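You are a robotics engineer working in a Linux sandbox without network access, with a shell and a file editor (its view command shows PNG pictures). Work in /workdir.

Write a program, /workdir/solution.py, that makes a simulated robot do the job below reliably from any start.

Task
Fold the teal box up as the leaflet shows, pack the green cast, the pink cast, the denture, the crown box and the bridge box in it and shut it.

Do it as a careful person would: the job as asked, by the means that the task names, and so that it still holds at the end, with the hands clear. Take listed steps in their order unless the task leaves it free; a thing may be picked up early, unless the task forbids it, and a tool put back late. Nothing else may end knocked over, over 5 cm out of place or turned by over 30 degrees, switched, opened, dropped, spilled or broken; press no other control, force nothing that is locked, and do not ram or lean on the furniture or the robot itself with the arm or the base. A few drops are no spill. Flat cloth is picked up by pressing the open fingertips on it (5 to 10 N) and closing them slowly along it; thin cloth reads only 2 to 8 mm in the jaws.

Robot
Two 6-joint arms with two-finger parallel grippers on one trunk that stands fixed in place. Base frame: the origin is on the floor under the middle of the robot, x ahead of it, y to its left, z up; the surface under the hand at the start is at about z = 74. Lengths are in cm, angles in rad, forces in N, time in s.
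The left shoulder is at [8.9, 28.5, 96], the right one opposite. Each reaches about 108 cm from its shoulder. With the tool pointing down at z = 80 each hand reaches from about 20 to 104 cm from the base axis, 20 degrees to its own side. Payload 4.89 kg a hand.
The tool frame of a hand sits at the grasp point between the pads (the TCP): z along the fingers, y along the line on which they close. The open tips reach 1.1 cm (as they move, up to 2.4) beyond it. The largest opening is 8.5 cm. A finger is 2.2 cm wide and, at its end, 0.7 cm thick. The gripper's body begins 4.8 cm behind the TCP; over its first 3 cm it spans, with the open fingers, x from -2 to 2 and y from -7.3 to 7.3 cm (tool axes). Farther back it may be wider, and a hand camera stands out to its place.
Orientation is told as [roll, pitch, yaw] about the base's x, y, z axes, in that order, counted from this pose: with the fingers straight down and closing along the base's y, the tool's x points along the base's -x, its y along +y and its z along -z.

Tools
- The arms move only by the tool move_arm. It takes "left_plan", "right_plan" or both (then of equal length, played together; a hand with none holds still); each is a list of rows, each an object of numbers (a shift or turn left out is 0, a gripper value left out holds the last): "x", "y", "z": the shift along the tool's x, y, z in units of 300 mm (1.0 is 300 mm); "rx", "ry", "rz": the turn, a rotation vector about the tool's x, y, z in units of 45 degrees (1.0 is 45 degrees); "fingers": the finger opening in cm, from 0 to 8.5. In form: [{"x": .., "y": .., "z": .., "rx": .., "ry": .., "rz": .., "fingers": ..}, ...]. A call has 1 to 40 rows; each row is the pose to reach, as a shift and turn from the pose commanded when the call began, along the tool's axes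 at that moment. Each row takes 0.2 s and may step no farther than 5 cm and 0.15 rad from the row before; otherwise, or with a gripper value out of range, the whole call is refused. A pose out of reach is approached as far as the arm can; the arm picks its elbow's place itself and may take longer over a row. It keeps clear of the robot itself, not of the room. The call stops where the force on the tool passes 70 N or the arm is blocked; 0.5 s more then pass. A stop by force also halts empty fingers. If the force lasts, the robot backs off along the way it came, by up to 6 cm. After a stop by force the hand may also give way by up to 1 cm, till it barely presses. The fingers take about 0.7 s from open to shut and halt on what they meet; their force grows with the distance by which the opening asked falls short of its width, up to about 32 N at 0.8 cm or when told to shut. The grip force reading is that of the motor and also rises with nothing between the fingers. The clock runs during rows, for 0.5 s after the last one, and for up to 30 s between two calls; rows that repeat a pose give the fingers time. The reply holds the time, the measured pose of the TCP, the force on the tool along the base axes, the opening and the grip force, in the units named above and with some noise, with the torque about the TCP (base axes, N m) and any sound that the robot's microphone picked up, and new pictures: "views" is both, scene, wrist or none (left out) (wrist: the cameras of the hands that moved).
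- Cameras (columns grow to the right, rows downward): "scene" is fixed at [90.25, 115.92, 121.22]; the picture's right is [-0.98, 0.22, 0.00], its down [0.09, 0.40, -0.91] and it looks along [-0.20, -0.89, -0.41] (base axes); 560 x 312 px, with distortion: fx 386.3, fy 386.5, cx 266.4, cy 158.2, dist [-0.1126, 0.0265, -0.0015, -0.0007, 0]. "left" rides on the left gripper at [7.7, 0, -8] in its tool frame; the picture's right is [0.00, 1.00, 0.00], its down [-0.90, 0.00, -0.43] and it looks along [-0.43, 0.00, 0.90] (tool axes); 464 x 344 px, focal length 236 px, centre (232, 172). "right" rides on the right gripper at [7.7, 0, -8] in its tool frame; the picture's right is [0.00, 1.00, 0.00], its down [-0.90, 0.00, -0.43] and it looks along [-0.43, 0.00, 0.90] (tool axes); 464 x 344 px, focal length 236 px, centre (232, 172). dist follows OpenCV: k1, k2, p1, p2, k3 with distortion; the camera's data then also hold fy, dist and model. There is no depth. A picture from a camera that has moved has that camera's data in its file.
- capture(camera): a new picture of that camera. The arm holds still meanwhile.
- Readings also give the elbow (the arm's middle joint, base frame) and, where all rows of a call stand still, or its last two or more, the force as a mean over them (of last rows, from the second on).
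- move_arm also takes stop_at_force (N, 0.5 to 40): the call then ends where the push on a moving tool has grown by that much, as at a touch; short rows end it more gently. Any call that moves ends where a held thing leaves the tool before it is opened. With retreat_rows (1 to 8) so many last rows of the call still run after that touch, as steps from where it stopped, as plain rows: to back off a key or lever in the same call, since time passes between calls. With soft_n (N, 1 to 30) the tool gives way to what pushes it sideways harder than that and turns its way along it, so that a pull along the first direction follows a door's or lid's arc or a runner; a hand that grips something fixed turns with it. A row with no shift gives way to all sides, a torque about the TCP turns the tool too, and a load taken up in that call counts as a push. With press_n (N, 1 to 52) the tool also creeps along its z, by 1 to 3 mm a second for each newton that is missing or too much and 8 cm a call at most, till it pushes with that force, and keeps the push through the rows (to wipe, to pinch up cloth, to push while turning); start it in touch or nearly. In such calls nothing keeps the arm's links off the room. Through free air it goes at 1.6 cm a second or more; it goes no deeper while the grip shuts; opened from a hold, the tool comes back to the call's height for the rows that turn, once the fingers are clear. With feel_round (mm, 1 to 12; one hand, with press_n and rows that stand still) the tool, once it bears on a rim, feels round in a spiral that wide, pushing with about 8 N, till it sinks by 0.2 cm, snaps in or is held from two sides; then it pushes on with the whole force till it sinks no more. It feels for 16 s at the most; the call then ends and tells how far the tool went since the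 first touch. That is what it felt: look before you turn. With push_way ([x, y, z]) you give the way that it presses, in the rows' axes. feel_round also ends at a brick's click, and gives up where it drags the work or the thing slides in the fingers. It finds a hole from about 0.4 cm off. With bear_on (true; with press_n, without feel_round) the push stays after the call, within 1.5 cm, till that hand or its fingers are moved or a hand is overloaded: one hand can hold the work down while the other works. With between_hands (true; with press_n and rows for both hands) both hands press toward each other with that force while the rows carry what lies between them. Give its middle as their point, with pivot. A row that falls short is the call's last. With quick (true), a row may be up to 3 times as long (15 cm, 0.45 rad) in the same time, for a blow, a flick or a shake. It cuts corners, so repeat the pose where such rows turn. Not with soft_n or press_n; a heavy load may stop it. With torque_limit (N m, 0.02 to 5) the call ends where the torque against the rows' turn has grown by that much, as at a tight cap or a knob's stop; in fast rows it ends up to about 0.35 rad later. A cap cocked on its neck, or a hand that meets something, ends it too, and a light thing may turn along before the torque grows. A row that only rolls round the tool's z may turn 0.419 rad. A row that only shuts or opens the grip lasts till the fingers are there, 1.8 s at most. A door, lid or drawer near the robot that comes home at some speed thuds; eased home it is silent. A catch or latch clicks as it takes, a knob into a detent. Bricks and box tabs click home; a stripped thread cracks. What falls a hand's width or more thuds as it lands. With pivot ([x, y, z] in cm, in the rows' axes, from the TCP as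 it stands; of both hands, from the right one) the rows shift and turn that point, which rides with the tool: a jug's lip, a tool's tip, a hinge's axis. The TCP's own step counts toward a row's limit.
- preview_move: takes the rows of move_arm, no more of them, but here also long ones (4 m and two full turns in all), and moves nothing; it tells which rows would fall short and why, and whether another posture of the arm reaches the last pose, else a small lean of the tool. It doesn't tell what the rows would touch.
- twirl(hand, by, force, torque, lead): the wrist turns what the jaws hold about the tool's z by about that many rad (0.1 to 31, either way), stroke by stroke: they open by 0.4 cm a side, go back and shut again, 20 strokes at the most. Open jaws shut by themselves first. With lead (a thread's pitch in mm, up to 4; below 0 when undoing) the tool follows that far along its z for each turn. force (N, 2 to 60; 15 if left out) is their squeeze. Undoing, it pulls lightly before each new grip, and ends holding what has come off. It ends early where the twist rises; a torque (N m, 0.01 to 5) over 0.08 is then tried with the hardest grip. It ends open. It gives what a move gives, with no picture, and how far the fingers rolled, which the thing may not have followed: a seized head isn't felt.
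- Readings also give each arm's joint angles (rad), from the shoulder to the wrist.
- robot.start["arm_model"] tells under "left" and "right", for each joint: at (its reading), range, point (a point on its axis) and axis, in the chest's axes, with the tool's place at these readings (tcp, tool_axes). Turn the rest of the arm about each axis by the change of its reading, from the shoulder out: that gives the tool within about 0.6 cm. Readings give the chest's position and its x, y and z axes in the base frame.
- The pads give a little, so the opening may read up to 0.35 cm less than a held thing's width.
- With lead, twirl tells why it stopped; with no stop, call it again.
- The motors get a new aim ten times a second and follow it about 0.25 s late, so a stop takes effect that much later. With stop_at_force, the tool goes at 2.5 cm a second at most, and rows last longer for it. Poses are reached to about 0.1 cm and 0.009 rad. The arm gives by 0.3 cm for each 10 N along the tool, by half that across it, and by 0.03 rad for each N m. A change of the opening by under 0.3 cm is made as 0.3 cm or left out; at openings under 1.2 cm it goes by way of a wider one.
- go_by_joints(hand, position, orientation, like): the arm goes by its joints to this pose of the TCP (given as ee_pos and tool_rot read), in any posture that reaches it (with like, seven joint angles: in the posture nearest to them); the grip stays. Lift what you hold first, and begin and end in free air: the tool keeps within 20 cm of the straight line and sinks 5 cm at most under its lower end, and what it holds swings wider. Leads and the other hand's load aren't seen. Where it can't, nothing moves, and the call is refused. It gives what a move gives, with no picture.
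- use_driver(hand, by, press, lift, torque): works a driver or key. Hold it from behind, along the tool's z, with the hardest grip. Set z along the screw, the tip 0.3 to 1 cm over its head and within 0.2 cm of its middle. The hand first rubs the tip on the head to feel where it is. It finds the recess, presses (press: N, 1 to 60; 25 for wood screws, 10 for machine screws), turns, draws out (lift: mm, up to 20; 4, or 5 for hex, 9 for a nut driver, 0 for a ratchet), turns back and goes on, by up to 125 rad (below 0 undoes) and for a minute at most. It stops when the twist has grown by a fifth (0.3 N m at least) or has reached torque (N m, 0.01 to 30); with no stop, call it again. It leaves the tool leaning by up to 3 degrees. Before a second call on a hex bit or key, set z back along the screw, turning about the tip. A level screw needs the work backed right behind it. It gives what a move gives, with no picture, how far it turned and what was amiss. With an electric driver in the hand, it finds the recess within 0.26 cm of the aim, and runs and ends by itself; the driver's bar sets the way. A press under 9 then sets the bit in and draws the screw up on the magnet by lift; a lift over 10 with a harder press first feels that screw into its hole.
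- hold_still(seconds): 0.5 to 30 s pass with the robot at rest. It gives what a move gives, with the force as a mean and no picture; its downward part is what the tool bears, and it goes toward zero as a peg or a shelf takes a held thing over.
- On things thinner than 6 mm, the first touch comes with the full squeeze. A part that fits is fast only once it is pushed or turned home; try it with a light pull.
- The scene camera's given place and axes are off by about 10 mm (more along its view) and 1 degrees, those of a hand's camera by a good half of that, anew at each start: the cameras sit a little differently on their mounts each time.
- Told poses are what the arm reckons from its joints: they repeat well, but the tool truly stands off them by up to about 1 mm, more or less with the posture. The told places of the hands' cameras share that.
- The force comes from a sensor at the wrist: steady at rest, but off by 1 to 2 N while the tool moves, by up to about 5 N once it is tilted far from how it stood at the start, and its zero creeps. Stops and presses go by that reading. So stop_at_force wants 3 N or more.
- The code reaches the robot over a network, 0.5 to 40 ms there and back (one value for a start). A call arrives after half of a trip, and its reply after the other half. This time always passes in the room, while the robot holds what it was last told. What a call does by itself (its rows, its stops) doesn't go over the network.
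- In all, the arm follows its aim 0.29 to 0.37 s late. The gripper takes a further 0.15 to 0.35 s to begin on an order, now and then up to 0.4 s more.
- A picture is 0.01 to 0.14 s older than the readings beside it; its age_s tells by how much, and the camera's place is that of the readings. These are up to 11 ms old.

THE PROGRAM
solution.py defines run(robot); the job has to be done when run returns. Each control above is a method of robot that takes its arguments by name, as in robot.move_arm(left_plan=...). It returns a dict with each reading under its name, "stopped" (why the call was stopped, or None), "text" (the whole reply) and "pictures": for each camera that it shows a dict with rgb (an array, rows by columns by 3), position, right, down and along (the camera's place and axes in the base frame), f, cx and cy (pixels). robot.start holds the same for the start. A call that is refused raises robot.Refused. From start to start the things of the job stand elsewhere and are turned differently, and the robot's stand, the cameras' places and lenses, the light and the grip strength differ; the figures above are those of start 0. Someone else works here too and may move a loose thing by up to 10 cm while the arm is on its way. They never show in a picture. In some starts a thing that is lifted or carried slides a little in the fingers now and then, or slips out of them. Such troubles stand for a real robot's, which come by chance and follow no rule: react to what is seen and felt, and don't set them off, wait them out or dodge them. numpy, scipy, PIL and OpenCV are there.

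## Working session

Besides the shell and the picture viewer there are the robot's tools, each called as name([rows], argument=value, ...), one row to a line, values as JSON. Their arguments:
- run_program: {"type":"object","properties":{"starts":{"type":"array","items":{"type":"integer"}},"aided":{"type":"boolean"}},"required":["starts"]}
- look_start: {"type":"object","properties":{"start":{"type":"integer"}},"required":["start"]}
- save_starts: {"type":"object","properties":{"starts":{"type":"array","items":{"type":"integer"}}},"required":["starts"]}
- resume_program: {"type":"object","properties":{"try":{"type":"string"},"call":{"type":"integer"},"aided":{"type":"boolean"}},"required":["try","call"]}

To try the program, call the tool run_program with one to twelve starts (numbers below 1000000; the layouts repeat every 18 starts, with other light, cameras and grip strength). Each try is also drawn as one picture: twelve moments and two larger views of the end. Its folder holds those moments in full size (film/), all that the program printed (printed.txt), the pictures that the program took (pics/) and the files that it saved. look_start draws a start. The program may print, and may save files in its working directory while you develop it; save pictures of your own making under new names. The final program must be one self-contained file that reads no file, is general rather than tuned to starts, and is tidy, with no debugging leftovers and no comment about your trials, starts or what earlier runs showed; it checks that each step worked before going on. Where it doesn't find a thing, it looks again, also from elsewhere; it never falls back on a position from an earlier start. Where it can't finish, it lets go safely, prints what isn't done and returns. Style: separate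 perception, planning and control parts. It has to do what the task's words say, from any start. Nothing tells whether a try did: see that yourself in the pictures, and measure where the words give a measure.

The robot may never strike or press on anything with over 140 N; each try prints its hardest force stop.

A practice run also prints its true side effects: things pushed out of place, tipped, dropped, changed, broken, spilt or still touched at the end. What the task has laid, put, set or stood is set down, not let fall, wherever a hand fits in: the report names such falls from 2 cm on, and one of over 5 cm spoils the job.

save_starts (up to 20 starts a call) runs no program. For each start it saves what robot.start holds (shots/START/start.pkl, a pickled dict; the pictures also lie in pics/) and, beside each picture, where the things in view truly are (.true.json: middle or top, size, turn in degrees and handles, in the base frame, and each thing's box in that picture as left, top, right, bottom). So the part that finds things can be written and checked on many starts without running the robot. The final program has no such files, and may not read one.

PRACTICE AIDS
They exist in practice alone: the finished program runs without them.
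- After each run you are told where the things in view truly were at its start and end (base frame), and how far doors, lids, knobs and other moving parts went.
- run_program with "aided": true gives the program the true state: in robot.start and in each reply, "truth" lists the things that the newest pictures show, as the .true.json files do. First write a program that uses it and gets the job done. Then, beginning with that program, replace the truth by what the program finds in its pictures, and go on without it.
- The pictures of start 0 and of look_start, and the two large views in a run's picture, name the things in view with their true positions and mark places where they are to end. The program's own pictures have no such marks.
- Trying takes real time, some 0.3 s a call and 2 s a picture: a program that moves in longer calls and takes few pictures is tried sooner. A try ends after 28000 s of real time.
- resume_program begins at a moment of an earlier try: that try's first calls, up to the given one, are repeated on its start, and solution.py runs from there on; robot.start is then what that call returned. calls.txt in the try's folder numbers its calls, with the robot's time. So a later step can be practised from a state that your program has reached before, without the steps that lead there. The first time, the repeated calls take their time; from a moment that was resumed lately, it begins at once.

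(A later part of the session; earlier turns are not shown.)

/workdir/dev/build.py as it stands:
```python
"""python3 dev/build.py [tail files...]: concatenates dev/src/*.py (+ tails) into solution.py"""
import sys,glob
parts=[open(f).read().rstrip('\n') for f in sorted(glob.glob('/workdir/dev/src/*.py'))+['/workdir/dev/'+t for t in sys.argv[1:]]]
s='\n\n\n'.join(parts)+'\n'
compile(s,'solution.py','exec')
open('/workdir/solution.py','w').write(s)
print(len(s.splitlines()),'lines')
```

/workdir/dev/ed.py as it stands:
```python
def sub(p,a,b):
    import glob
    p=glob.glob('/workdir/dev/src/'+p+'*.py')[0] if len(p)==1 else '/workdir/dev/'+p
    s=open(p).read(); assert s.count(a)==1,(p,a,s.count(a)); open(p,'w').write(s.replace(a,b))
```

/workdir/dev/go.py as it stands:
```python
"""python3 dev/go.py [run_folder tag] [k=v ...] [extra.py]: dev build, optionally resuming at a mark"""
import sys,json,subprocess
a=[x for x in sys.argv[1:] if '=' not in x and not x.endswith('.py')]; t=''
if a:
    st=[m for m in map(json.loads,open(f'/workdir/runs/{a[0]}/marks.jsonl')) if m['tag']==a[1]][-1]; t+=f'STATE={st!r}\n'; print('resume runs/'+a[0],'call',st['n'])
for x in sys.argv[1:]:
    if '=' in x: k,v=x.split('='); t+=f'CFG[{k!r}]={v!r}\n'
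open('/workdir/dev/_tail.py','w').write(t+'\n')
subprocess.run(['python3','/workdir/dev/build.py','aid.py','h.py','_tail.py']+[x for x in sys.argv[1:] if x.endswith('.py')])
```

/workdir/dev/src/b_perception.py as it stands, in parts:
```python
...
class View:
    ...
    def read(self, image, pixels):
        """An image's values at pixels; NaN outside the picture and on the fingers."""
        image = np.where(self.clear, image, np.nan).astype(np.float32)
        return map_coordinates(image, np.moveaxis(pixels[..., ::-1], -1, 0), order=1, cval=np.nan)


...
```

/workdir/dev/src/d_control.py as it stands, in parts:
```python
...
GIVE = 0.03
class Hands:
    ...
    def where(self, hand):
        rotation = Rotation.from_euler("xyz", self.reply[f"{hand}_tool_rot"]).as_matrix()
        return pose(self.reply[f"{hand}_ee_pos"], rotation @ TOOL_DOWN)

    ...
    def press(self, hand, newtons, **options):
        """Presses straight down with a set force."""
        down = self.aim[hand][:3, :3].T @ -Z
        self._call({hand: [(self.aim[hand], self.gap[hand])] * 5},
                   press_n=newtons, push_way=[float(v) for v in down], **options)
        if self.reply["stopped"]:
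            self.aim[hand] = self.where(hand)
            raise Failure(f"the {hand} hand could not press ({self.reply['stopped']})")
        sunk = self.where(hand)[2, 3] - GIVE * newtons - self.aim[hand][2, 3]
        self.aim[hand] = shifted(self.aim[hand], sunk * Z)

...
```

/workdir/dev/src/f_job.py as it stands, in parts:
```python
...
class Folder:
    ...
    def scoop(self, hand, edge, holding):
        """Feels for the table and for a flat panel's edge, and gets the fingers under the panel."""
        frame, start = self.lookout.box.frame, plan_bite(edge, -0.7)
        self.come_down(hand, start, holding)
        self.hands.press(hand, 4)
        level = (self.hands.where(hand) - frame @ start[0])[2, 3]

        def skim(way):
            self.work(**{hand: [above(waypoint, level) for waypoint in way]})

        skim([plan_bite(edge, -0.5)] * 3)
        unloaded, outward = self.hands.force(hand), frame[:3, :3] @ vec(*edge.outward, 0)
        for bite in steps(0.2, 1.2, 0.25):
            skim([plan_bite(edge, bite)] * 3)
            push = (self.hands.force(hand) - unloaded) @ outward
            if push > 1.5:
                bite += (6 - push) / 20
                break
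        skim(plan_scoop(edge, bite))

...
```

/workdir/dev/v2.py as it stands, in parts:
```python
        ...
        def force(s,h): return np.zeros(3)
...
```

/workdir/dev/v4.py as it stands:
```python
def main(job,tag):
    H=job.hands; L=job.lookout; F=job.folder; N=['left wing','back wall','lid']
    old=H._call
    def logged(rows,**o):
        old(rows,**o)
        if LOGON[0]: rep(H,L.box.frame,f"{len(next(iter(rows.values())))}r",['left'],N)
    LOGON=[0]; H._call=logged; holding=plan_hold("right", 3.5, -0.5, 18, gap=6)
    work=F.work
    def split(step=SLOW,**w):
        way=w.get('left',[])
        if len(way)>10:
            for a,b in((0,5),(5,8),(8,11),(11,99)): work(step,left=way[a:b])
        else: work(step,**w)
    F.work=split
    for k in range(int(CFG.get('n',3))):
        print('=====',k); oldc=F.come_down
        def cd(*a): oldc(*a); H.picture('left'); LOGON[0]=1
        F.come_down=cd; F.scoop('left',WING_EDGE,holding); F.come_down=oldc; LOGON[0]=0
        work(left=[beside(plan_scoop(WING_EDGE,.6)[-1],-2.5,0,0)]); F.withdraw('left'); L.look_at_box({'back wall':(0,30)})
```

```bash
cd /workdir && cat runs/055_start113/out.txt | cut -c1-200 | head -70
```

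```text
===== 0
[277] 5r t=582 box -0.10,-0.06,-0.1 z74.1 tl0 |l [-15.67  22.87   0.05] F[-0.1 -0.2  1.2] M[ 2. -5. -1.] g4.60 | LW=0 BW=0
[278] 3r t=583 box -0.09,-0.05,-0.1 z74.1 tl0 |l [-15.49  22.86   0.16] F[-0.8 -0.1  1. ] M[ -1. -11.  -1.] g4.60 | LW=0 BW=0
[279] 3r t=584 box -0.07,-0.04,-0.2 z74.1 tl0 |l [-14.78  22.92   0.2 ] F[-1.5 -0.9  2.8] M[ 11. -14.  -1.] g4.60 | LW=-0 BW=0
[280] 3r t=585 box -0.07,-0.04,-0.2 z74.1 tl0 |l [-14.5   22.85   0.2 ] F[-2.2  0.5  3.1] M[ -4. -18.   0.] g4.60 | LW=-0 BW=0
[281] 3r t=586 box -0.06,-0.03,-0.2 z74.1 tl0 |l [-14.32  22.86   0.24] F[-2.2  0.1  2.4] M[ -6. -19.  -1.] g4.60 | LW=-0 BW=0
[282] 3r t=588 box -0.06,-0.03,-0.2 z74.1 tl0 |l [-14.09  22.89   0.22] F[-1.7  0.4  2.5] M[-10. -14.  -3.] g4.60 | LW=-0 BW=0
[283] 3r t=589 box -0.06,-0.03,-0.2 z74.1 tl0 |l [-13.8   22.89   0.22] F[-1.3  0.2  1.6] M[ -8. -12.  -1.] g4.60 | LW=-0 BW=0
[284] 5r t=590 box -0.06,-0.03,-0.2 z74.1 tl0 |l [-13.76  22.88   0.65] F[0.9 0.4 2.5] M[ 3. -7.  0.] g4.60 | LW=-0 BW=0
[285] 3r t=592 box -0.06,-0.03,-0.2 z74.1 tl0 |l [-13.49  22.98   0.67] F[-1.9 -0.2  3. ] M[  4. -19.   6.] g4.60 | LW=-0 BW=0
[286] 3r t=593 box -0.06,-0.03,-0.2 z74.1 tl0 |l [-13.73  23.13   0.68] F[0.9 0.8 2.6] M[-0.  1.  1.] g4.65 | LW=-0 BW=0
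[287] 4r t=594 box -0.06,-0.03,-0.2 z74.1 tl0 |l [-13.68  23.21   0.84] F[-0.7 -0.   0.4] M[  1. -11.   0.] g4.60 | LW=-0 BW=0
   STOPPED 290 stopped in row 1 (right hand): the held thing left the tool; the commanded pose is now the measured one
[294 t=601] look box 54.7,-0.2,-56.5 err 0.11,0.05,0.1 | true LS=90 RS=90 LFE=90 RFE=90 LBE=85 RBE=87 FW=90 WT=90 IW=89 | seen 
===== 1
[300] 5r t=612 box -0.08,-0.02,-0.2 z74.1 tl0 |l [-15.75  22.89   0.08] F[ 0.1 -0.6  1.3] M[ 9. -2.  1.] g4.60 | LW=-0 BW=0
[301] 3r t=614 box -0.08,-0.02,-0.2 z74.1 tl0 |l [-15.48  22.93   0.13] F[-0.8 -0.5  1. ] M[  7. -13.   0.] g4.60 | LW=-0 BW=0
[302] 3r t=616 box -0.07,-0.01,-0.2 z74.1 tl0 |l [-14.83  22.9    0.21] F[-2.8  0.2  3.2] M[  4. -14.  -1.] g4.60 | LW=-0 BW=0
[303] 5r t=617 box -0.07,-0.01,-0.2 z74.1 tl0 |l [-14.57  22.95   0.66] F[-0.7  0.4  2.8] M[ 16. -29.   3.] g4.65 | LW=-0 BW=0
[304] 3r t=619 box -0.07,-0.01,-0.2 z74.1 tl0 |l [-14.37  23.06   0.65] F[-1.2  0.4  2.7] M[-1. -4.  4.] g4.60 | LW=-0 BW=0
[305] 3r t=620 box -0.07,-0.01,-0.1 z74.1 tl0 |l [-14.58  23.16   0.64] F[-0.7 -0.5  2.4] M[ 9. -5.  3.] g4.60 | LW=-0 BW=0
[306] 4r t=621 box -0.07,-0.01,-0.1 z74.1 tl0 |l [-14.47  23.2    0.87] F[-0.4  0.4  0.8] M[-2. -2. -3.] g4.60 | LW=-0 BW=0
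   STOPPED 309 stopped in row 1 (right hand): the held thing left the tool; the commanded pose is now the measured one
[313 t=628] look box 54.8,-0.2,-56.6 err 0.10,0.03,0.1 | true LS=90 RS=90 LFE=90 RFE=90 LBE=85 RBE=87 FW=90 WT=90 IW=89 | seen 
===== 2
[319] 5r t=639 box -0.09,-0.02,-0.1 z74.1 tl0 |l [-15.74  22.77   0.05] F[-0.3  0.2  0.9] M[-4. -7.  2.] g4.60 | LW=-0 BW=0
[320] 3r t=641 box -0.09,-0.02,-0.0 z74.1 tl0 |l [-15.57  22.93   0.15] F[-0.7 -0.5  1.2] M[  6. -14.   1.] g4.60 | LW=-0 BW=0
[321] 3r t=643 box -0.09,-0.02,-0.0 z74.1 tl0 |l [-14.83  22.91   0.21] F[-1.9  0.5  2.9] M[-6. -8.  3.] g4.65 | LW=-0 BW=0
[322] 3r t=644 box -0.09,-0.02,-0.0 z74.1 tl0 |l [-14.6   22.91   0.25] F[-1.4  0.2  1.7] M[ -8. -12.   1.] g4.60 | LW=-0 BW=0
[323] 3r t=645 box -0.09,-0.02,-0.0 z74.1 tl0 |l [-14.27  22.96   0.22] F[-1.4  0.7  2.9] M[ -5. -16.  -1.] g4.60 | LW=-0 BW=0
[324] 3r t=646 box -0.09,-0.02,-0.0 z74.1 tl0 |l [-14.09  22.96   0.23] F[-1.3  0.2  3. ] M[  2. -16.   0.] g4.60 | LW=-0 BW=0
[325] 3r t=647 box -0.09,-0.02,-0.0 z74.1 tl0 |l [-13.85  22.93   0.23] F[-1.6  0.2  2.8] M[  5. -11.  -1.] g4.60 | LW=-0 BW=0
[326] 5r t=649 box -0.08,-0.02,-0.1 z74.1 tl0 |l [-13.76  22.93   0.67] F[-1.1  0.9  1.9] M[-2. -6.  2.] g4.60 | LW=-0 BW=0
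[327] 3r t=650 box -0.06,-0.01,-0.2 z74.1 tl0 |l [-13.48  23.02   0.66] F[-1.1 -0.7  2.5] M[  7. -12.   2.] g4.60 | LW=-0 BW=0
[328] 3r t=652 box -0.06,-0.01,-0.2 z74.1 tl0 |l [-13.81  23.16   0.66] F[-0.4  0.4  2.3] M[  1. -11.   0.] g4.60 | LW=-0 BW=0
[329] 4r t=653 box -0.06,-0.01,-0.2 z74.1 tl0 |l [-13.71  23.22   0.82] F[-0.2  1.   0.6] M[-11.  -1.  -9.] g4.60 | LW=-0 BW=0
   STOPPED 332 stopped in row 1 (right hand): the held thing left the tool; the commanded pose is now the measured one
[336 t=659] look box 54.8,-0.2,-56.9 err 0.12,0.00,0.1 | true LS=90 RS=90 LFE=90 RFE=90 LBE=85 RBE=87 FW=90 WT=90 IW=89 | seen 
```

```bash
cd /workdir/dev && cat ed.py && python3 - <<'E'
exec(open('ed.py').read())
sub('d','''        sunk = self.where(hand)[2, 3] - GIVE * newtons - self.aim[hand][2, 3]
''','''        sunk = self.where(hand)[2, 3] - GIVE * self.force(hand)[2] - self.aim[hand][2, 3]
''')
sub('f','''        level = (self.hands.where(hand) - frame @ start[0])[2, 3]
''','''        level = (self.hands.aim[hand] - frame @ start[0])[2, 3] - GIVE * (3 - self.hands.force(hand)[2])
''')
E
cd .. && grep -h "^\[" runs/053_start110/out.txt | head -12 | cut -c1-170; python3 dev/go.py 054_start113 backears v4.py
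```

```text
def sub(p,a,b):
    import glob
    p=glob.glob('/workdir/dev/src/'+p+'*.py')[0] if len(p)==1 else '/workdir/dev/'+p
    s=open(p).read(); assert s.count(a)==1,(p,a,s.count(a)); open(p,'w').write(s.replace(a,b))
[282] start t=564 box -0.09,-0.04,-0.1 z74.1 tl0 |l [-15.52  22.85   0.05] F[ 0.  -0.3  0.2] M[4. 0. 0.] g4.61 | LW=0 BW=0
[283] bite 0.2 t=565 box -0.01,0.02,-0.7 z74.1 tl0 |l [-14.87  22.92   0.14] F[-1.4 -0.1  2.4] M[-2.  4. -6.] g4.61 | LW=-0 BW=0
[284] bite 0.45 t=566 box -0.01,0.02,-0.7 z74.1 tl0 |l [-14.53  22.9    0.14] F[-1.  -0.3  1.9] M[-2.  3. -6.] g4.61 | LW=-0 BW=0
[285] bite 0.7 t=567 box -0.01,0.02,-0.7 z74.1 tl0 |l [-14.26  22.91   0.13] F[-1.2 -0.2  1.8] M[-2.  1. -3.] g4.61 | LW=-0 BW=0
[286] bite 0.95 t=568 box -0.01,0.02,-0.7 z74.1 tl0 |l [-14.06  22.88   0.12] F[-1.1 -0.2  2. ] M[-5.  3. -2.] g4.61 | LW=-0 BW=0
[287] bite 1.2 t=570 box 0.00,0.03,-0.7 z74.1 tl0 |l [-13.83  22.86   0.13] F[-1.2 -0.4  1.9] M[-2.  4. -4.] g4.61 | LW=-0 BW=0
[288] lifted t=571 box 0.00,0.03,-0.7 z74.1 tl0 |l [-13.8   22.92   0.57] F[-1.  -1.1  1.4] M[ 4. -2.  0.] g4.61 | LW=-0 BW=0
[289] end t=574 box 0.01,0.04,-0.6 z74.1 tl0 |l [-13.68  23.21   0.75] F[-0.7 -0.  -0.3] M[ -1. -12.   5.] g4.61 | LW=-0 BW=0
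[296 t=582] look box 55.1,4.6,-49.5 err 0.07,0.05,0.1 | true LS=90 RS=90 LFE=90 RFE=90 LBE=85 RBE=86 FW=90 WT=91 IW=88 | seen 
[303] start t=595 box -0.07,-0.05,-0.1 z74.1 tl0 |l [-15.6   22.83  -0.15] F[-3.  -0.9  4.7] M[-17.   9.  -8.] g4.64 | LW=-0 BW=0
[304] bite 0.2 t=596 box -0.00,-0.01,-0.5 z74.1 tl0 |l [-15.07  22.87  -0.17] F[-7.   0.   5.8] M[-12.  17. -17.] g4.64 | LW=-0 BW=0
[305] lifted t=598 box 0.06,0.07,-1.0 z74.1 tl0 |l [-14.86  22.89   0.29] F[-4.6  1.2  2.4] M[16. 18. -9.] g4.61 | LW=3 BW=3
2432 lines
resume runs/054_start113 call 271
```

```bash
cd /workdir/dev && python3 - <<'E'
exec(open('ed.py').read())
sub('f','''        level = (self.hands.aim[hand] - frame @ start[0])[2, 3] - GIVE * (3 - self.hands.force(hand)[2])
''','''        level = (self.hands.where(hand) - frame @ start[0])[2, 3] - 0.15
''')
E
cd .. && python3 dev/go.py 054_start113 backears v4.py
```

```text
2432 lines
resume runs/054_start113 call 271
```

resume_program(try="runs/054_start113", call=271, aided=true)

```text
start 113: the program ran to its end; ended at 652 s after 57 calls; force stops 0; side effects: none; picture: runs/056_start113/film.png
truly, at the start (base frame, cm): teal box middle [75.3, 18.6, 74.1], turned -29.0 degrees; green cast middle [103.9, 54.7, 75.3], turned -34.0 degrees; teal box inside top [75.4, 18.7, 74.3], turned -29.0 degrees; pink cast middle [107.3, 44.4, 75.3], turned -143.0 degrees; denture middle [69.1, -11.9, 75.0], turned -35.0 degrees; crown box middle [52.7, 10.1, 75.1], turned -156.0 degrees; bridge box middle [50.0, -2.8, 75.1], turned -149.0 degrees; teal box inner wall middle [66.9, 3.7, 74.1], turned to -0.0 degrees (shut 90.0, open 0.0); teal box wall top middle [68.4, 6.4, 74.1], turned to -0.0 degrees (shut 90.0, open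 0.0); teal box left lid wing middle [76.1, 43.0, 74.1], turned to 0.0 degrees (shut 90.0, open 0.0); teal box left back ear middle [69.8, 34.0, 74.1], turned to 0.0 degrees (shut 90.0, open 0.0); teal box front wall middle [69.9, 9.0, 74.1], turned to -0.0 degrees (shut 90.0, open 0.0); teal box right front ear middle [80.8, 3.1, 74.1], turned to -0.0 degrees (shut 90.0, open 0.0); teal box left side middle [64.5, 24.7, 74.1], turned to 0.0 degrees (shut 90.0, open 0.0); teal box left front ear middle [59.2, 15.3, 74.1], turned to -0.0 degrees (shut 90.0, open 0.0); teal box lid middle [85.8, 37.1, 74.1], turned to 0.0 degrees (shut 90.0, open 0.0)
truly, at the end (base frame, cm): teal box middle [55.4, -0.4, 74.2], turned -60.0 degrees; green cast middle [59.0, -26.0, 75.3], turned 52.0 degrees; teal box inside top [55.5, -0.3, 74.3], turned -60.0 degrees; pink cast middle [80.9, -10.8, 75.3], turned -87.0 degrees; denture middle [77.0, -29.1, 75.0], turned 172.0 degrees; crown box middle [85.0, -21.0, 75.1], turned 124.0 degrees; bridge box middle [69.0, -37.0, 75.1], turned -145.0 degrees; teal box right side middle [60.2, -8.7, 76.9], turned to 90.2 degrees (shut 90.0, open 0.0); teal box left side middle [50.6, 8.0, 76.9], turned to 90.1 degrees (shut 90.0, open 0.0); teal box right back ear middle [65.6, -2.2, 76.9], turned to 87.2 degrees (shut 90.0, open 0.0); teal box left back ear middle [59.0, 9.5, 76.9], turned to 85.2 degrees (shut 90.0, open 0.0); teal box wall top middle [48.6, -4.3, 79.7], turned to 90.2 degrees (shut 90.0, open 0.0); teal box inner wall middle [48.9, -4.1, 76.9], turned to 89.0 degrees (shut 90.0, open 0.0); teal box front wall middle [48.3, -4.4, 76.9], turned to 89.5 degrees (shut 90.0, open 0.0); teal box back wall middle [64.9, 5.1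, 74.1], turned to -0.0 degrees (shut 90.0, open 0.0); teal box right lid wing middle [79.8, 0.6, 74.2], turned to 0.0 degrees (shut 90.0, open 0.0)
truly, parts that move: teal box inner wall turns from 90 (shut) to 0 (open) degrees: -0 at the start, -0 to 89 on the way, 89 at the end; teal box wall top turns from 90 (shut) to 0 (open) degrees: -0 at the start, -0 to 90.2 on the way, 90.2 at the end; teal box left lid wing turns from 90 (shut) to 0 (open) degrees: 0 at the start, 0 to 2.5 on the way, 1.4 at the end; teal box left back ear turns from 90 (shut) to 0 (open) degrees: 0 at the start, 0 to 85.3 on the way, 85.2 at the end; teal box front wall turns from 90 (shut) to 0 (open) degrees: -0 at the start, -0 to 89.5 on the way, 89.5 at the end; teal box right front ear turns from 90 (shut) to 0 (open) degrees: -0 at the start, -0 to -0 on the way, -0 at the end; teal box left side turns from 90 (shut) to 0 (open) degrees: 0 at the start, 0 to 90.1 on the way, 90.1 at the end; teal box left front ear turns from 90 (shut) to 0 (open) degrees: -0 at the start, -0 to -0 on the way, -0 at the end
```

```bash
cd /workdir && cat runs/056_start113/out.txt | cut -c1-170 | head -70
```

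```text
===== 0
[277] 5r t=583 box -0.09,-0.06,-0.2 z74.1 tl0 |l [-15.73  22.82  -0.06] F[ 0.5 -0.6  2.8] M[ 4. -3.  0.] g4.60 | LW=0 BW=0
[278] 3r t=584 box -0.09,-0.05,-0.1 z74.1 tl0 |l [-15.59  22.88  -0.06] F[-3.1  0.2  6.4] M[-6. -1. -1.] g4.65 | LW=0 BW=0
[279] 3r t=586 box 0.02,0.03,-0.8 z74.1 tl0 |l [-15.    22.92  -0.06] F[-6.9  1.2  4.4] M[ 9.  3. -8.] g4.65 | LW=-0 BW=0
[280] 5r t=587 box 0.07,0.09,-1.1 z74.1 tl0 |l [-14.84  22.91   0.37] F[-6.3  1.2  3.8] M[13. -2. -2.] g4.60 | LW=2 BW=3
[281] 3r t=589 box 0.07,0.09,-1.1 z74.1 tl0 |l [-14.56  23.04   0.36] F[-7.9  2.   4.4] M[12. -8. -1.] g4.60 | LW=2 BW=2
[282] 3r t=590 box 0.07,0.09,-1.1 z74.1 tl0 |l [-14.76  23.15   0.35] F[-3.4 -0.4  4.9] M[17. -4. 13.] g4.65 | LW=1 BW=0
[283] 4r t=591 box 0.12,0.12,-1.4 z74.1 tl0 |l [-14.59  23.13   0.54] F[-2.8  0.9  3.1] M[-7.  2. -2.] g4.60 | LW=1 BW=3
   STOPPED 286 stopped in row 1 (right hand): the held thing left the tool; the commanded pose is now the measured one
[290 t=598] look box 55.0,-0.2,-57.7 err 0.10,0.05,0.1 | true LS=90 RS=90 LFE=90 RFE=90 LBE=85 RBE=87 FW=90 WT=90 IW=89 LW=1 | seen 
===== 1
[296] 5r t=610 box -0.10,-0.05,-0.1 z74.1 tl0 |l [-15.67  22.82   0.07] F[0.4 0.4 0.8] M[-4.  4.  2.] g4.60 | LW=1 BW=0
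[297] 3r t=612 box -0.10,-0.05,-0.1 z74.1 tl0 |l [-15.46  22.89  -0.08] F[-0.6 -0.2  2.9] M[-5.  8.  0.] g4.60 | LW=1 BW=0
[298] 3r t=613 box 0.01,0.04,-0.9 z74.1 tl0 |l [-14.94  23.    -0.08] F[-7.7  1.9  3.2] M[ 7.  2. -8.] g4.60 | LW=1 BW=0
[299] 5r t=615 box 0.02,0.07,-0.9 z74.1 tl0 |l [-14.9   22.98   0.39] F[-5.1  0.4  1.9] M[ 13. -14.  -6.] g4.60 | LW=2 BW=3
[300] 3r t=616 box 0.02,0.07,-0.9 z74.1 tl0 |l [-14.67  23.07   0.37] F[-5.   2.1  2.1] M[  1. -14.   2.] g4.60 | LW=2 BW=3
[301] 3r t=618 box 0.02,0.07,-0.9 z74.1 tl0 |l [-14.87  23.19   0.38] F[-3.2 -1.2  2.6] M[  9. -10.  11.] g4.60 | LW=1 BW=0
[302] 4r t=619 box 0.08,0.12,-1.3 z74.1 tl0 |l [-14.75  23.24   0.53] F[-3.4 -0.2  1.5] M[3. 5. 7.] g4.60 | LW=1 BW=2
   STOPPED 305 stopped in row 1 (right hand): the held thing left the tool; the commanded pose is now the measured one
[309 t=625] look box 55.2,-0.3,-59.0 err 0.10,0.03,0.0 | true LS=90 RS=90 LFE=90 RFE=90 LBE=85 RBE=87 FW=90 WT=90 IW=89 LW=1 | seen 
===== 2
[315] 5r t=637 box -0.09,-0.02,-0.0 z74.1 tl0 |l [-15.71  22.84   0.03] F[-0.9  0.3  1.6] M[ -5. -14.   1.] g4.60 | LW=1 BW=0
[316] 3r t=639 box -0.08,-0.01,0.0 z74.1 tl0 |l [-15.47  22.89  -0.08] F[-1.1 -0.5  0.9] M[  6. -18.   1.] g4.60 | LW=1 BW=0
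[317] 3r t=640 box 0.01,0.06,-0.7 z74.1 tl0 |l [-14.99  22.93  -0.09] F[-7.7  1.6  3. ] M[  3. -10. -12.] g4.60 | LW=1 BW=0
[318] 5r t=642 box 0.04,0.10,-1.0 z74.1 tl0 |l [-14.92  22.92   0.4 ] F[-4.1  1.4  1. ] M[ 6. -8. -4.] g4.60 | LW=2 BW=3
[319] 3r t=643 box 0.06,0.10,-1.0 z74.1 tl0 |l [-14.68  23.08   0.41] F[-5.2  1.1  2.8] M[  2. -13.  -2.] g4.60 | LW=2 BW=3
[320] 3r t=644 box 0.06,0.10,-1.0 z74.1 tl0 |l [-14.85  23.17   0.39] F[-3.8  0.4  3. ] M[ 1. -4. 10.] g4.60 | LW=2 BW=1
[321] 4r t=646 box 0.08,0.14,-1.2 z74.1 tl0 |l [-14.72  23.18   0.64] F[-1.4  1.4  0. ] M[-12.   4.  -4.] g4.60 | LW=2 BW=3
   STOPPED 324 stopped in row 1 (right hand): the held thing left the tool; the commanded pose is now the measured one
[328 t=652] look box 55.4,-0.4,-60.2 err 0.12,0.01,0.1 | true LS=90 RS=90 LFE=90 RFE=90 LBE=85 RBE=87 FW=90 WT=90 IW=89 LW=1 | seen 
```

```bash
cd /workdir && cat dev/src/b_perception.py
```

```text
# ======================================================================================
# Perception
# ======================================================================================

MOUNT_PLAY = vec(0.5, 0.5, 1.2, 0.6, 0.6, 0.6)


class View:
    """A picture from a hand's camera."""

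    def __init__(self, hand, picture, tool, gap, mounts):
        self.hand, self.mounts = hand, mounts
        self.rgb = np.asarray(picture["rgb"], np.float32)
        self.focal, self.centre = picture["f"], vec(picture["cx"], picture["cy"]) - 0.5
        self.told = pose(picture["position"], np.column_stack([picture[k] for k in ("right", "down", "along")]))
        red, green, blue = self.rgb.transpose(2, 0, 1)
        self.cyan = np.minimum(green, blue + 0.15 * green) - red
        self.teal = (self.cyan > 0.3 * np.maximum(green, blue) + 3) & (green > 0.7 * blue)
        self.clear = ~self.cover(self._finger_shapes(tool, gap), np.zeros(6))

    @cached_property
    def tint(self):
        """Each pixel's colour against the table's white, as a complex number: its angle is the hue."""
        smooth = cv2.GaussianBlur(self.rgb, (0, 0), 0.8)
        red, green, blue = np.log(smooth + 8).transpose(2, 0, 1)
        tint, light = (red - green) + 1j * (green - blue), smooth.max(axis=2)
        white = tint[self.clear & ~self.teal & (light < 250) & (light > 0.7 * np.percentile(light, 90))]
        if len(white) > 1500:
            tint -= np.median(white.real) + 1j * np.median(white.imag)
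        return np.where(smooth.min(axis=2) < 240, tint, 0)

    @staticmethod
    def _finger_shapes(tool, gap):
        sections = ((0.6, 1.7, -0.5, 1.3), (-0.8, 1.7, -0.5, 1.9), (-3.6, 1.7, -0.5, 2.0),
                    (-4.2, 2.5, -0.7, 3.6), (-6.5, 2.5, -1.5, 3.6))
        rings = [[(x * half, s * (gap / 2 + y), tip_reach(gap) + z) for x in (-1, 1) for y in (inner, outer)]
                 for s in (-1, 1) for z, half, inner, outer in sections]
        return [apply(tool, rings[k] + rings[k + 1]) for k in range(len(rings) - 1) if (k + 1) % len(sections)]

    def camera(self, mount=None):
        mount = self.mounts[self.hand] if mount is None else mount
        return self.told @ pose(mount[:3], rotation_of(np.radians(mount[3:])))

    def project(self, points, mount=None):
        local = apply(inverse(self.camera(mount)), points)
        return self.centre + self.focal * local[..., :2] / np.maximum(local[..., 2:], 0.5)

    def trace(self, pixels, height):
        """Where the rays through these pixels reach a height."""
        camera = self.camera()
        flat = (np.asarray(pixels, float) - self.centre) / self.focal
        rays = flat @ camera[:3, :2].T + camera[:3, 2]
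        return camera[:3, 3] + rays * (height - camera[2, 3]) / np.minimum(rays[..., 2:], -0.05)

    def cover(self, shapes, mount=None):
        """The pixels that convex shapes, given by their corners, take up."""
        mask = np.zeros(self.rgb.shape[:2], np.uint8)
        for corners in shapes:
            outline = cv2.convexHull(np.round(8 * self.project(corners, mount)).astype(np.int32))
            cv2.fillConvexPoly(mask, outline, 1, shift=3)
        return mask > 0

    def read(self, image, pixels):
        """An image's values at pixels; NaN outside the picture and on the fingers."""
        image = np.where(self.clear, image, np.nan).astype(np.float32)
        return map_coordinates(image, np.moveaxis(pixels[..., ::-1], -1, 0), order=1, cval=np.nan)


# ---- Fitting outlines ----

def outline_samples(corners, spacing):
    """Points along a closed outline of 2-D corners, and the outward normals there."""
    corners = np.asarray(corners, float)
    sense = np.sign(cv2.contourArea(corners.astype(np.float32), oriented=True))
    points, normals = [], []
    for a, b in zip(corners, np.roll(corners, -1, axis=0)):
        count = int(np.linalg.norm(b - a) / spacing + 0.5)
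        points += [a + (b - a) * (k + 0.5) / count for k in range(count)]
        normals += [sense * unit((b - a)[::-1] * (1, -1))] * count
    return np.array(points), np.array(normals)


def find_steps(view, image, pixels, normals, reach, least):
    """How far along its normal from each pixel an image's values fall off; NaN where they don't."""
    offsets = np.arange(-reach - 2, reach + 2.1, 0.5)
    profiles = view.read(image, pixels[:, None] + offsets[:, None] * normals[:, None])
    falls = np.nan_to_num(profiles[:, :-8] - profiles[:, 8:]) * (1 - 0.3 * np.abs(offsets[4:-4]) / reach)
    around = falls.argmax(axis=1)[:, None] + np.arange(9)
    step = np.take_along_axis(profiles, around, axis=1)
    inner, outer = step[:, :2].max(axis=1), step[:, -2:].min(axis=1)
    shares = np.clip((step - outer[:, None]) / np.maximum(inner - outer, 1e-6)[:, None], 0, 1)
    places = offsets[around[:, 0]] + 0.5 * shares.sum(axis=1) - 0.25
    return np.where((inner - outer > least) & (outer < 0.5 * inner), places, np.nan)


# ---- The box ----

GOOD_MATCH, POOR_MATCH = 0.12, 0.25
PANEL_SAMPLES = {name: outline_samples(panel.outline, 0.7) for name, panel in PANELS.items()}


def box_shapes(box, heights=(0.0, CARD)):
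    poses = panel_poses(box.angles)
    return [apply(box.frame @ poses[name], np.vstack([at_height(panel.outline, z) for z in heights]))
            for name, panel in PANELS.items()]


@dataclass
class Edges:
    """Points on the box's outline in one view, and where the picture shows them."""
    view: View
    points: dict
    normals: np.ndarray
    seen: np.ndarray

    def misfit(self, box, mount=None):
        poses = panel_poses(box.angles)
        points = np.vstack([apply(poses[name], part) for name, part in self.points.items()])
        return np.sum((self.view.project(apply(box.frame, points), mount) - self.seen) * self.normals, axis=1)


def find_box_edges(view, box, reach):
    """Looks for the box's outline within some pixels of where it is expected."""
    poses, hidden = panel_poses(box.angles), view.cover(box_shapes(box))
    points, normals, seen = {}, [], []
    for name, (flat, outward) in PANEL_SAMPLES.items():
        placed = box.frame @ poses[name]
        face = CARD if apply(inverse(placed), view.camera()[:3, 3])[2] > CARD / 2 else 0.0
        local = at_height(flat, face)
        pixels = view.project(apply(placed, local))
        along = view.project(apply(placed, at_height(flat + 0.1 * outward[:, ::-1] * (-1, 1), face))) - pixels
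        beyond = view.project(apply(placed, at_height(flat + 0.1 * outward, face))) - pixels
        normal = along[:, ::-1] * (1, -1) / np.maximum(np.linalg.norm(along, axis=1, keepdims=True), 1e-9)
        spread = np.sum(normal * beyond, axis=1)
        normal *= np.sign(spread)[:, None]
        free = view.read(hidden, pixels[:, None] + vec(3, 5)[:, None] * normal[:, None]).max(axis=1) == 0
        places = find_steps(view, np.maximum(view.cyan, 0), pixels, normal, reach, 10)
        keep = free & (np.abs(spread) > 0.05) & np.isfinite(places)
        points[name] = local[keep]
        normals.append(normal[keep])
        seen.append((pixels + places[:, None] * normal)[keep])
    return Edges(view, points, np.vstack(normals), np.vstack(seen))


def search_box(views, guess, reach, turn_reach):
    """The best of a grid of places round a guess, judged by teal inside the outline and none outside."""
    shifts, turns = steps(-reach, reach, 1.0 + reach / 12), steps(-turn_reach, turn_reach, 5)
    grid = np.stack(np.meshgrid(shifts, shifts, [0.0]), axis=-1).reshape(-1, 1, 3)
    scores = np.zeros((len(turns), len(grid)))
    for view in views:
        teal = cv2.blur(np.where(view.clear, 2.0 * view.teal - 1, 0).astype(np.float32), (5, 5))
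        inside, outside = outline_probes(view, guess)
        for row, change in enumerate(turns):
            frame = replace(guess, yaw=guess.yaw + change).frame
            for points, sign in ((inside, 1), (outside, -1)):
                u, v = np.moveaxis(view.project(apply(frame, points) + grid).astype(np.float32), -1, 0)
                scores[row] += sign * cv2.remap(teal, u, v, cv2.INTER_NEAREST).sum(axis=1)
    row, column = np.unravel_index(scores.argmax(), scores.shape)
    return replace(guess, x=guess.x + grid[column, 0, 0], y=guess.y + grid[column, 0, 1], yaw=guess.yaw + turns[row])


def outline_probes(view, box):
    """Points in the box frame that lie just inside and just outside its outline, seen from a view."""
    eye, cell = apply(inverse(box.frame), view.camera()[:3, 3]), 0.5
    shadow = np.zeros((240, 240), np.uint8)
    for shape in box_shapes(box, (CARD,)):
        rays = apply(inverse(box.frame), shape) - eye
        cast = eye[:2] - rays[:, :2] * eye[2] / np.minimum(rays[:, 2:], -1.0)
        cv2.fillPoly(shadow, [np.round(cast / cell + 120).astype(np.int32)], 1)
    depth = cell * (distance_transform_edt(shadow) - distance_transform_edt(1 - shadow))
    rings = [np.argwhere(np.abs(depth - level) < 0.3)[:, ::-1] for level in (1.5, -1.5)]
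    return [at_height((ring[np.linspace(0, len(ring) - 1, 120).astype(int)] - 120) * cell, 0.0) for ring in rings]


def fit_box(views, guess, free=()):
    """Fits the box's place and the angles of some creases; also tells how well the outline agrees."""
    def state(values):
        return Box(*values[:3], {**guess.angles, **dict(zip(free, values[3:]))})

    first = values = vec(guess.x, guess.y, guess.yaw, *(guess.angles.get(name, 0.0) for name in free))
    for reach in (12, 8, 5, 3, 3):
        edges = [find_box_edges(view, state(values), reach) for view in views]
        values = least_squares(
            lambda v: np.concatenate([e.misfit(state(v)) for e in edges] + [0.02 * (v - first)]),
            values, bounds=(first - 10, first + 10), loss="cauchy", f_scale=reach / 5, max_nfev=8).x
    return state(values)


def search_angle(views, box, name, angles):
    """The box with one crease at the angle at which its outline covers the teal pixels best."""
    def agreement(angle):
        shapes = box_shapes(box.folded({name: angle}))
        return sum((2.0 * view.teal[view.cover(shapes) & view.clear] - 1).sum() for view in views)

    return box.folded({name: max(angles, key=agreement)})


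def mismatch(views, box):
    """The share of the box's outline that the views don't bear out."""
    wrong = []
    for view in views:
        inside, outside = (view.read(view.teal, view.project(apply(box.frame, points)))
                           for points in outline_probes(view, box))
        wrong += [1 - inside, outside]
    wrong = np.concatenate(wrong)
    return np.nansum(wrong) / max(np.isfinite(wrong).sum(), 1)


def locate_box(views, guess, ranges):
    """The box near a guess, or where it has been pushed to; the creases named may have any angle in their ranges."""
    def refined(box):
        for name, (least, most) in [*ranges.items()] * 2:
            box = search_angle(views, box, name, steps(least, most, 6))
        return fit_box(views, search_box(views, box, 2, 5), tuple(ranges))

    boxes = [refined(guess)]
    if mismatch(views, boxes[0]) > GOOD_MATCH:
        boxes += [refined(search_box(views, box, 12, 30)) for box in (guess, boxes[0])]
    return min(boxes, key=lambda box: mismatch(views, box))


def calibrate(mounts, sightings):
    """Fits how the cameras sit on their mounts to views of the blank: a list of (box, views)."""
    hands = list(SIDE)
    values = np.concatenate([mounts[hand] for hand in hands] + [(b.x, b.y, b.yaw) for b, _ in sightings])

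    def boxes(v):
        return [Box(*row) for row in v[12:].reshape(-1, 3)]

    def misfit(v):
        return np.concatenate([e.misfit(boxes(v)[k], v[6 * hands.index(e.view.hand):][:6]) for k, e in edges]
                              + [v[:12] / np.tile(MOUNT_PLAY, 2)])

    for reach in (12, 8, 4, 3, 3):
        edges = [(k, find_box_edges(view, box, reach))
                 for k, (box, (_, views)) in enumerate(zip(boxes(values), sightings)) for view in views]
        values = least_squares(misfit, values, loss="soft_l1", f_scale=reach / 5, max_nfev=8).x
        mounts.update(zip(hands, values[:12].reshape(2, 6)))
    return boxes(values)


def find_blank(views):
    """The flat blank: the largest teal patch on the table."""
    cells = table_cells(1.0)
    votes = np.array([view.read(view.teal, view.project(cells)) for view in views])
    patch = np.nansum(votes, axis=0) > np.maximum(0.6 * np.isfinite(votes).sum(axis=0), 1)
    labels, count = label(patch)
    areas = np.bincount(labels[patch], minlength=1)
    if areas.max() < 500:
        return None
    x, y, _ = cells[labels == areas.argmax()].mean(axis=0)
    return search_box(views, Box(x, y, 0.0), 12, 180)


def table_cells(size):
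    """A grid over the part of the table's plane that matters."""
    x, y = np.meshgrid(np.arange(10, 135, size), np.arange(-65, 90, size), indexing="ij")
    return np.dstack([x, y, np.full_like(x, TABLE)])


# ---- The table and the leaflet ----

@dataclass(frozen=True)
class Bench:
    """The table's top and the leaflet's footprint (None if there is none), as outlines in the base frame."""
    top: np.ndarray
    leaflet: np.ndarray

    def from_leaflet(self, points):
        return np.full(points.shape[:-1], np.inf) if self.leaflet is None else clearance(self.leaflet, points)


def table_votes(views, cells, near):
    """For each cell: 1 where the views show the table's colour there, -1 where they don't."""
    votes = []
    for view in views:
        pixels = view.project(cells)
        light = view.read(view.rgb.max(axis=2), pixels)
        sample = light[near & np.isfinite(light) & (view.read(view.teal, pixels) == 0)]
        if len(sample) > 100:
            votes.append(np.clip(8 * (light / np.percentile(sample, 80) - 0.74), -1, 1)
                         * (1 - view.read(view.teal, pixels)))
    return np.nansum(votes, axis=0) / np.maximum(np.isfinite(votes).sum(axis=0), 1)


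def find_table(views, blank):
    """The rectangle that takes in the most of the table's colour."""
    cells = table_cells(0.5)
    middle = apply(blank.frame, (0, 7, 0))
    votes = table_votes(views, cells, np.linalg.norm(cells - middle, axis=2) < 45).ravel()
    best = (-np.inf, None)
    for direction in steps(0, 89, 1):
        axes = turn(Z, direction)[:2, :2]
        index = np.round((cells - middle)[..., :2].reshape(-1, 2) @ axes + 150).astype(int).clip(0, 299)
        sums = np.bincount(index @ (300, 1), votes, 300 * 300).reshape(300, 300)
        bounds = np.array([(135, 165), (135, 165)])
        for axis in (0, 1, 0, 1):
            running = np.cumsum(np.take(sums, range(*bounds[1 - axis]), axis=1 - axis).sum(axis=1 - axis))
            bounds[axis] = running[:150].argmin() + 1, 150 + running[150:].argmax() + 1
        (a, b), (c, d) = bounds
        corners = middle[:2] + (np.array([(a, c), (b, c), (b, d), (a, d)]) - 150.5) @ axes.T
        best = max(best, (sums[a:b, c:d].sum(), corners), key=lambda pair: pair[0])
    return hull(best[1])


def find_leaflet(views, blank):
    """The outline under the leaflet, from its lowest row of teal pictures; None if none is seen."""
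    points = np.concatenate([table_cells(1.0).reshape(-1, 3) + height * Z for height in steps(3, 7, 0.5)])
    hits, sightings = np.zeros(len(points)), np.zeros(len(points))
    for view in views:
        on_blank = binary_dilation(view.cover(box_shapes(blank)), iterations=3)
        seen = view.read(np.where(on_blank, np.nan, view.teal), view.project(points))
        hits, sightings = hits + (seen > 0.5), sightings + np.isfinite(seen)
    row = points[(hits >= 4) & (hits >= 0.8 * sightings), :2]
    if len(row) < 20:
        return None
    near = row
    for width in (10, 5, 3):
        middle = near.mean(axis=0)
        along, back = np.linalg.svd(near - middle, full_matrices=False)[2]
        near = row[np.abs((row - middle) @ back) < width]
    back *= np.sign((middle - (blank.x, blank.y)) @ back)
    first, last = np.percentile((near - middle) @ along, (1, 99)) + (-5.5, 5.5)
    return hull(middle + np.array([(first, -3.5), (last, -3.5), (last, 16), (first, 16)]) @ (along, back))


# ---- The things to pack ----

COMPASS = np.array([heading(direction)[:2] for direction in range(0, 360, 10)])


@dataclass(frozen=True)
class Blob:
    """A coloured patch, traced down to a level: how far it reaches in each direction (NaN: hidden)."""
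    eye: np.ndarray
    middle: np.ndarray
    extent: np.ndarray


def with_teeth(view, patch, level, hidden):
    """A patch together with the small white parts that stand out along its rim."""
    middle = view.trace(np.argwhere(patch).mean(axis=0)[::-1], level)
    per_cm = view.focal / np.linalg.norm(view.camera()[:3, 3] - middle)
    distance = cv2.distanceTransform((~patch).astype(np.uint8), cv2.DIST_L2, 3) / per_cm
    light = cv2.GaussianBlur(view.rgb[..., 0], (0, 0), 0.8)
    around = cv2.morphologyEx(light, cv2.MORPH_OPEN, np.ones((int(1.1 * per_cm) | 1,) * 2, np.uint8))
    ground = np.percentile(light[(distance > 1.0) & (distance < 1.8)], 75)
    return patch | ((distance < 1.0) & (light > 1.03 * ground) & (light > 1.1 * around) & ~hidden)


def find_blobs(view, hue, level, others=()):
    """The patches of a hue that have about the size of the things, leaving out known other things."""
    hidden = ~view.clear | view.cover([thing.corners for thing in others])
    coloured = (np.abs(view.tint) > 0.11) & (np.abs(wrap(np.angle(view.tint, deg=True) - hue)) < 24) & ~hidden
    coloured = cv2.morphologyEx(coloured.astype(np.uint8), cv2.MORPH_CLOSE, np.ones((3, 3), np.uint8))
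    doubtful = binary_dilation(hidden, iterations=3, border_value=1)

    def outlines(mask):
        contours = cv2.findContours(mask, cv2.RETR_EXTERNAL, cv2.CHAIN_APPROX_NONE)[0]
        return [cv2.convexHull(contour) for contour in contours
                if len(contour) > 30 and 2.5 < np.ptp(view.trace(contour[:, 0], level), axis=0).max() < 13]

    joined, blobs = np.zeros_like(coloured), []
    for outline in outlines(coloured):
        cv2.fillConvexPoly(joined, outline, 1)
    for outline in outlines(joined):
        patch = cv2.fillConvexPoly(np.zeros_like(coloured), outline, 1) > 0
        if abs(wrap(np.angle(view.tint[patch & ~view.teal & ~hidden].sum(), deg=True) - hue)) > 19:
            continue
        pixels = np.argwhere(with_teeth(view, patch, level, doubtful) if hue == RED else patch)[:, ::-1]
        points = view.trace(pixels, level)[:, :2]
        reach = points @ COMPASS.T
        column, row = pixels[reach.argmax(axis=0)].T
        extent = reach.max(axis=0)
        if (extent + np.roll(extent, len(COMPASS) // 2)).min() > 2 and doubtful[row, column].mean() < 0.45:
            blobs.append(Blob(view.camera()[:3, 3], (points.min(axis=0) + points.max(axis=0)) / 2,
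                              np.where(doubtful[row, column], np.nan, extent)))
    return blobs


def fit_thing(name, blobs, level):
    """The place and turn at which a thing's outline agrees best with its blobs."""
    kind, yaws = KINDS[name], np.arange(0, KINDS[name].symmetry, 1.5)
    turned = (kind.corners[:, :2] @ (1, 1j)) * np.exp(1j * np.radians(yaws))[:, None]
    turned = np.dstack([turned.real, turned.imag])
    seen = np.concatenate([blob.extent for blob in blobs])
    known = np.isfinite(seen)
    terms = np.tile(np.column_stack([COMPASS, np.ones(len(COMPASS))]), (len(blobs), 1))[known]
    places = np.tile(blobs[0].middle, (len(yaws), 1))
    for _ in range(3):
        expected = []
        for blob in blobs:
            scale = (blob.eye[2] - level) / (blob.eye[2] - level - kind.corners[:, 2:])
            cast = blob.eye[:2] + (places[:, None] + turned - blob.eye[:2]) * scale
            expected.append((cast @ COMPASS.T).max(axis=1))
        gaps = (seen - np.hstack(expected))[:, known]
        change = gaps @ np.linalg.pinv(terms).T
        places += change[:, :2]
    misfits = np.hypot((gaps - change @ terms.T).std(axis=1), 0.4 * change[:, 2])
    best = misfits.argmin()
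    return Thing(name, *places[best], level, yaws[best], misfits[best])


def find_things(views, name, level=TABLE, others=()):
    """All sightings of a thing, the most convincing first; things of one hue are told by their outlines."""
    hue, groups = KINDS[name].hue, []

    def best_fit(blobs):
        return min((fit_thing(rival, blobs, level) for rival, kind in KINDS.items() if kind.hue == hue),
                   key=lambda thing: thing.misfit)

    sightings = [(best_fit([blob]), blob) for view in views for blob in find_blobs(view, hue, level, others)]
    for thing, blob in sorted(sightings, key=lambda pair: pair[0].misfit):
        group = next((g for first, g in groups if np.linalg.norm(first.place - thing.place) < 2.5), None)
        if group is None:
            groups.append((thing, [blob]))
        elif thing.misfit < 0.3:
            group.append(blob)
    things = [best_fit(group) for _, group in groups]
    return sorted((thing for thing in things if thing.name == name), key=lambda thing: thing.misfit)
```

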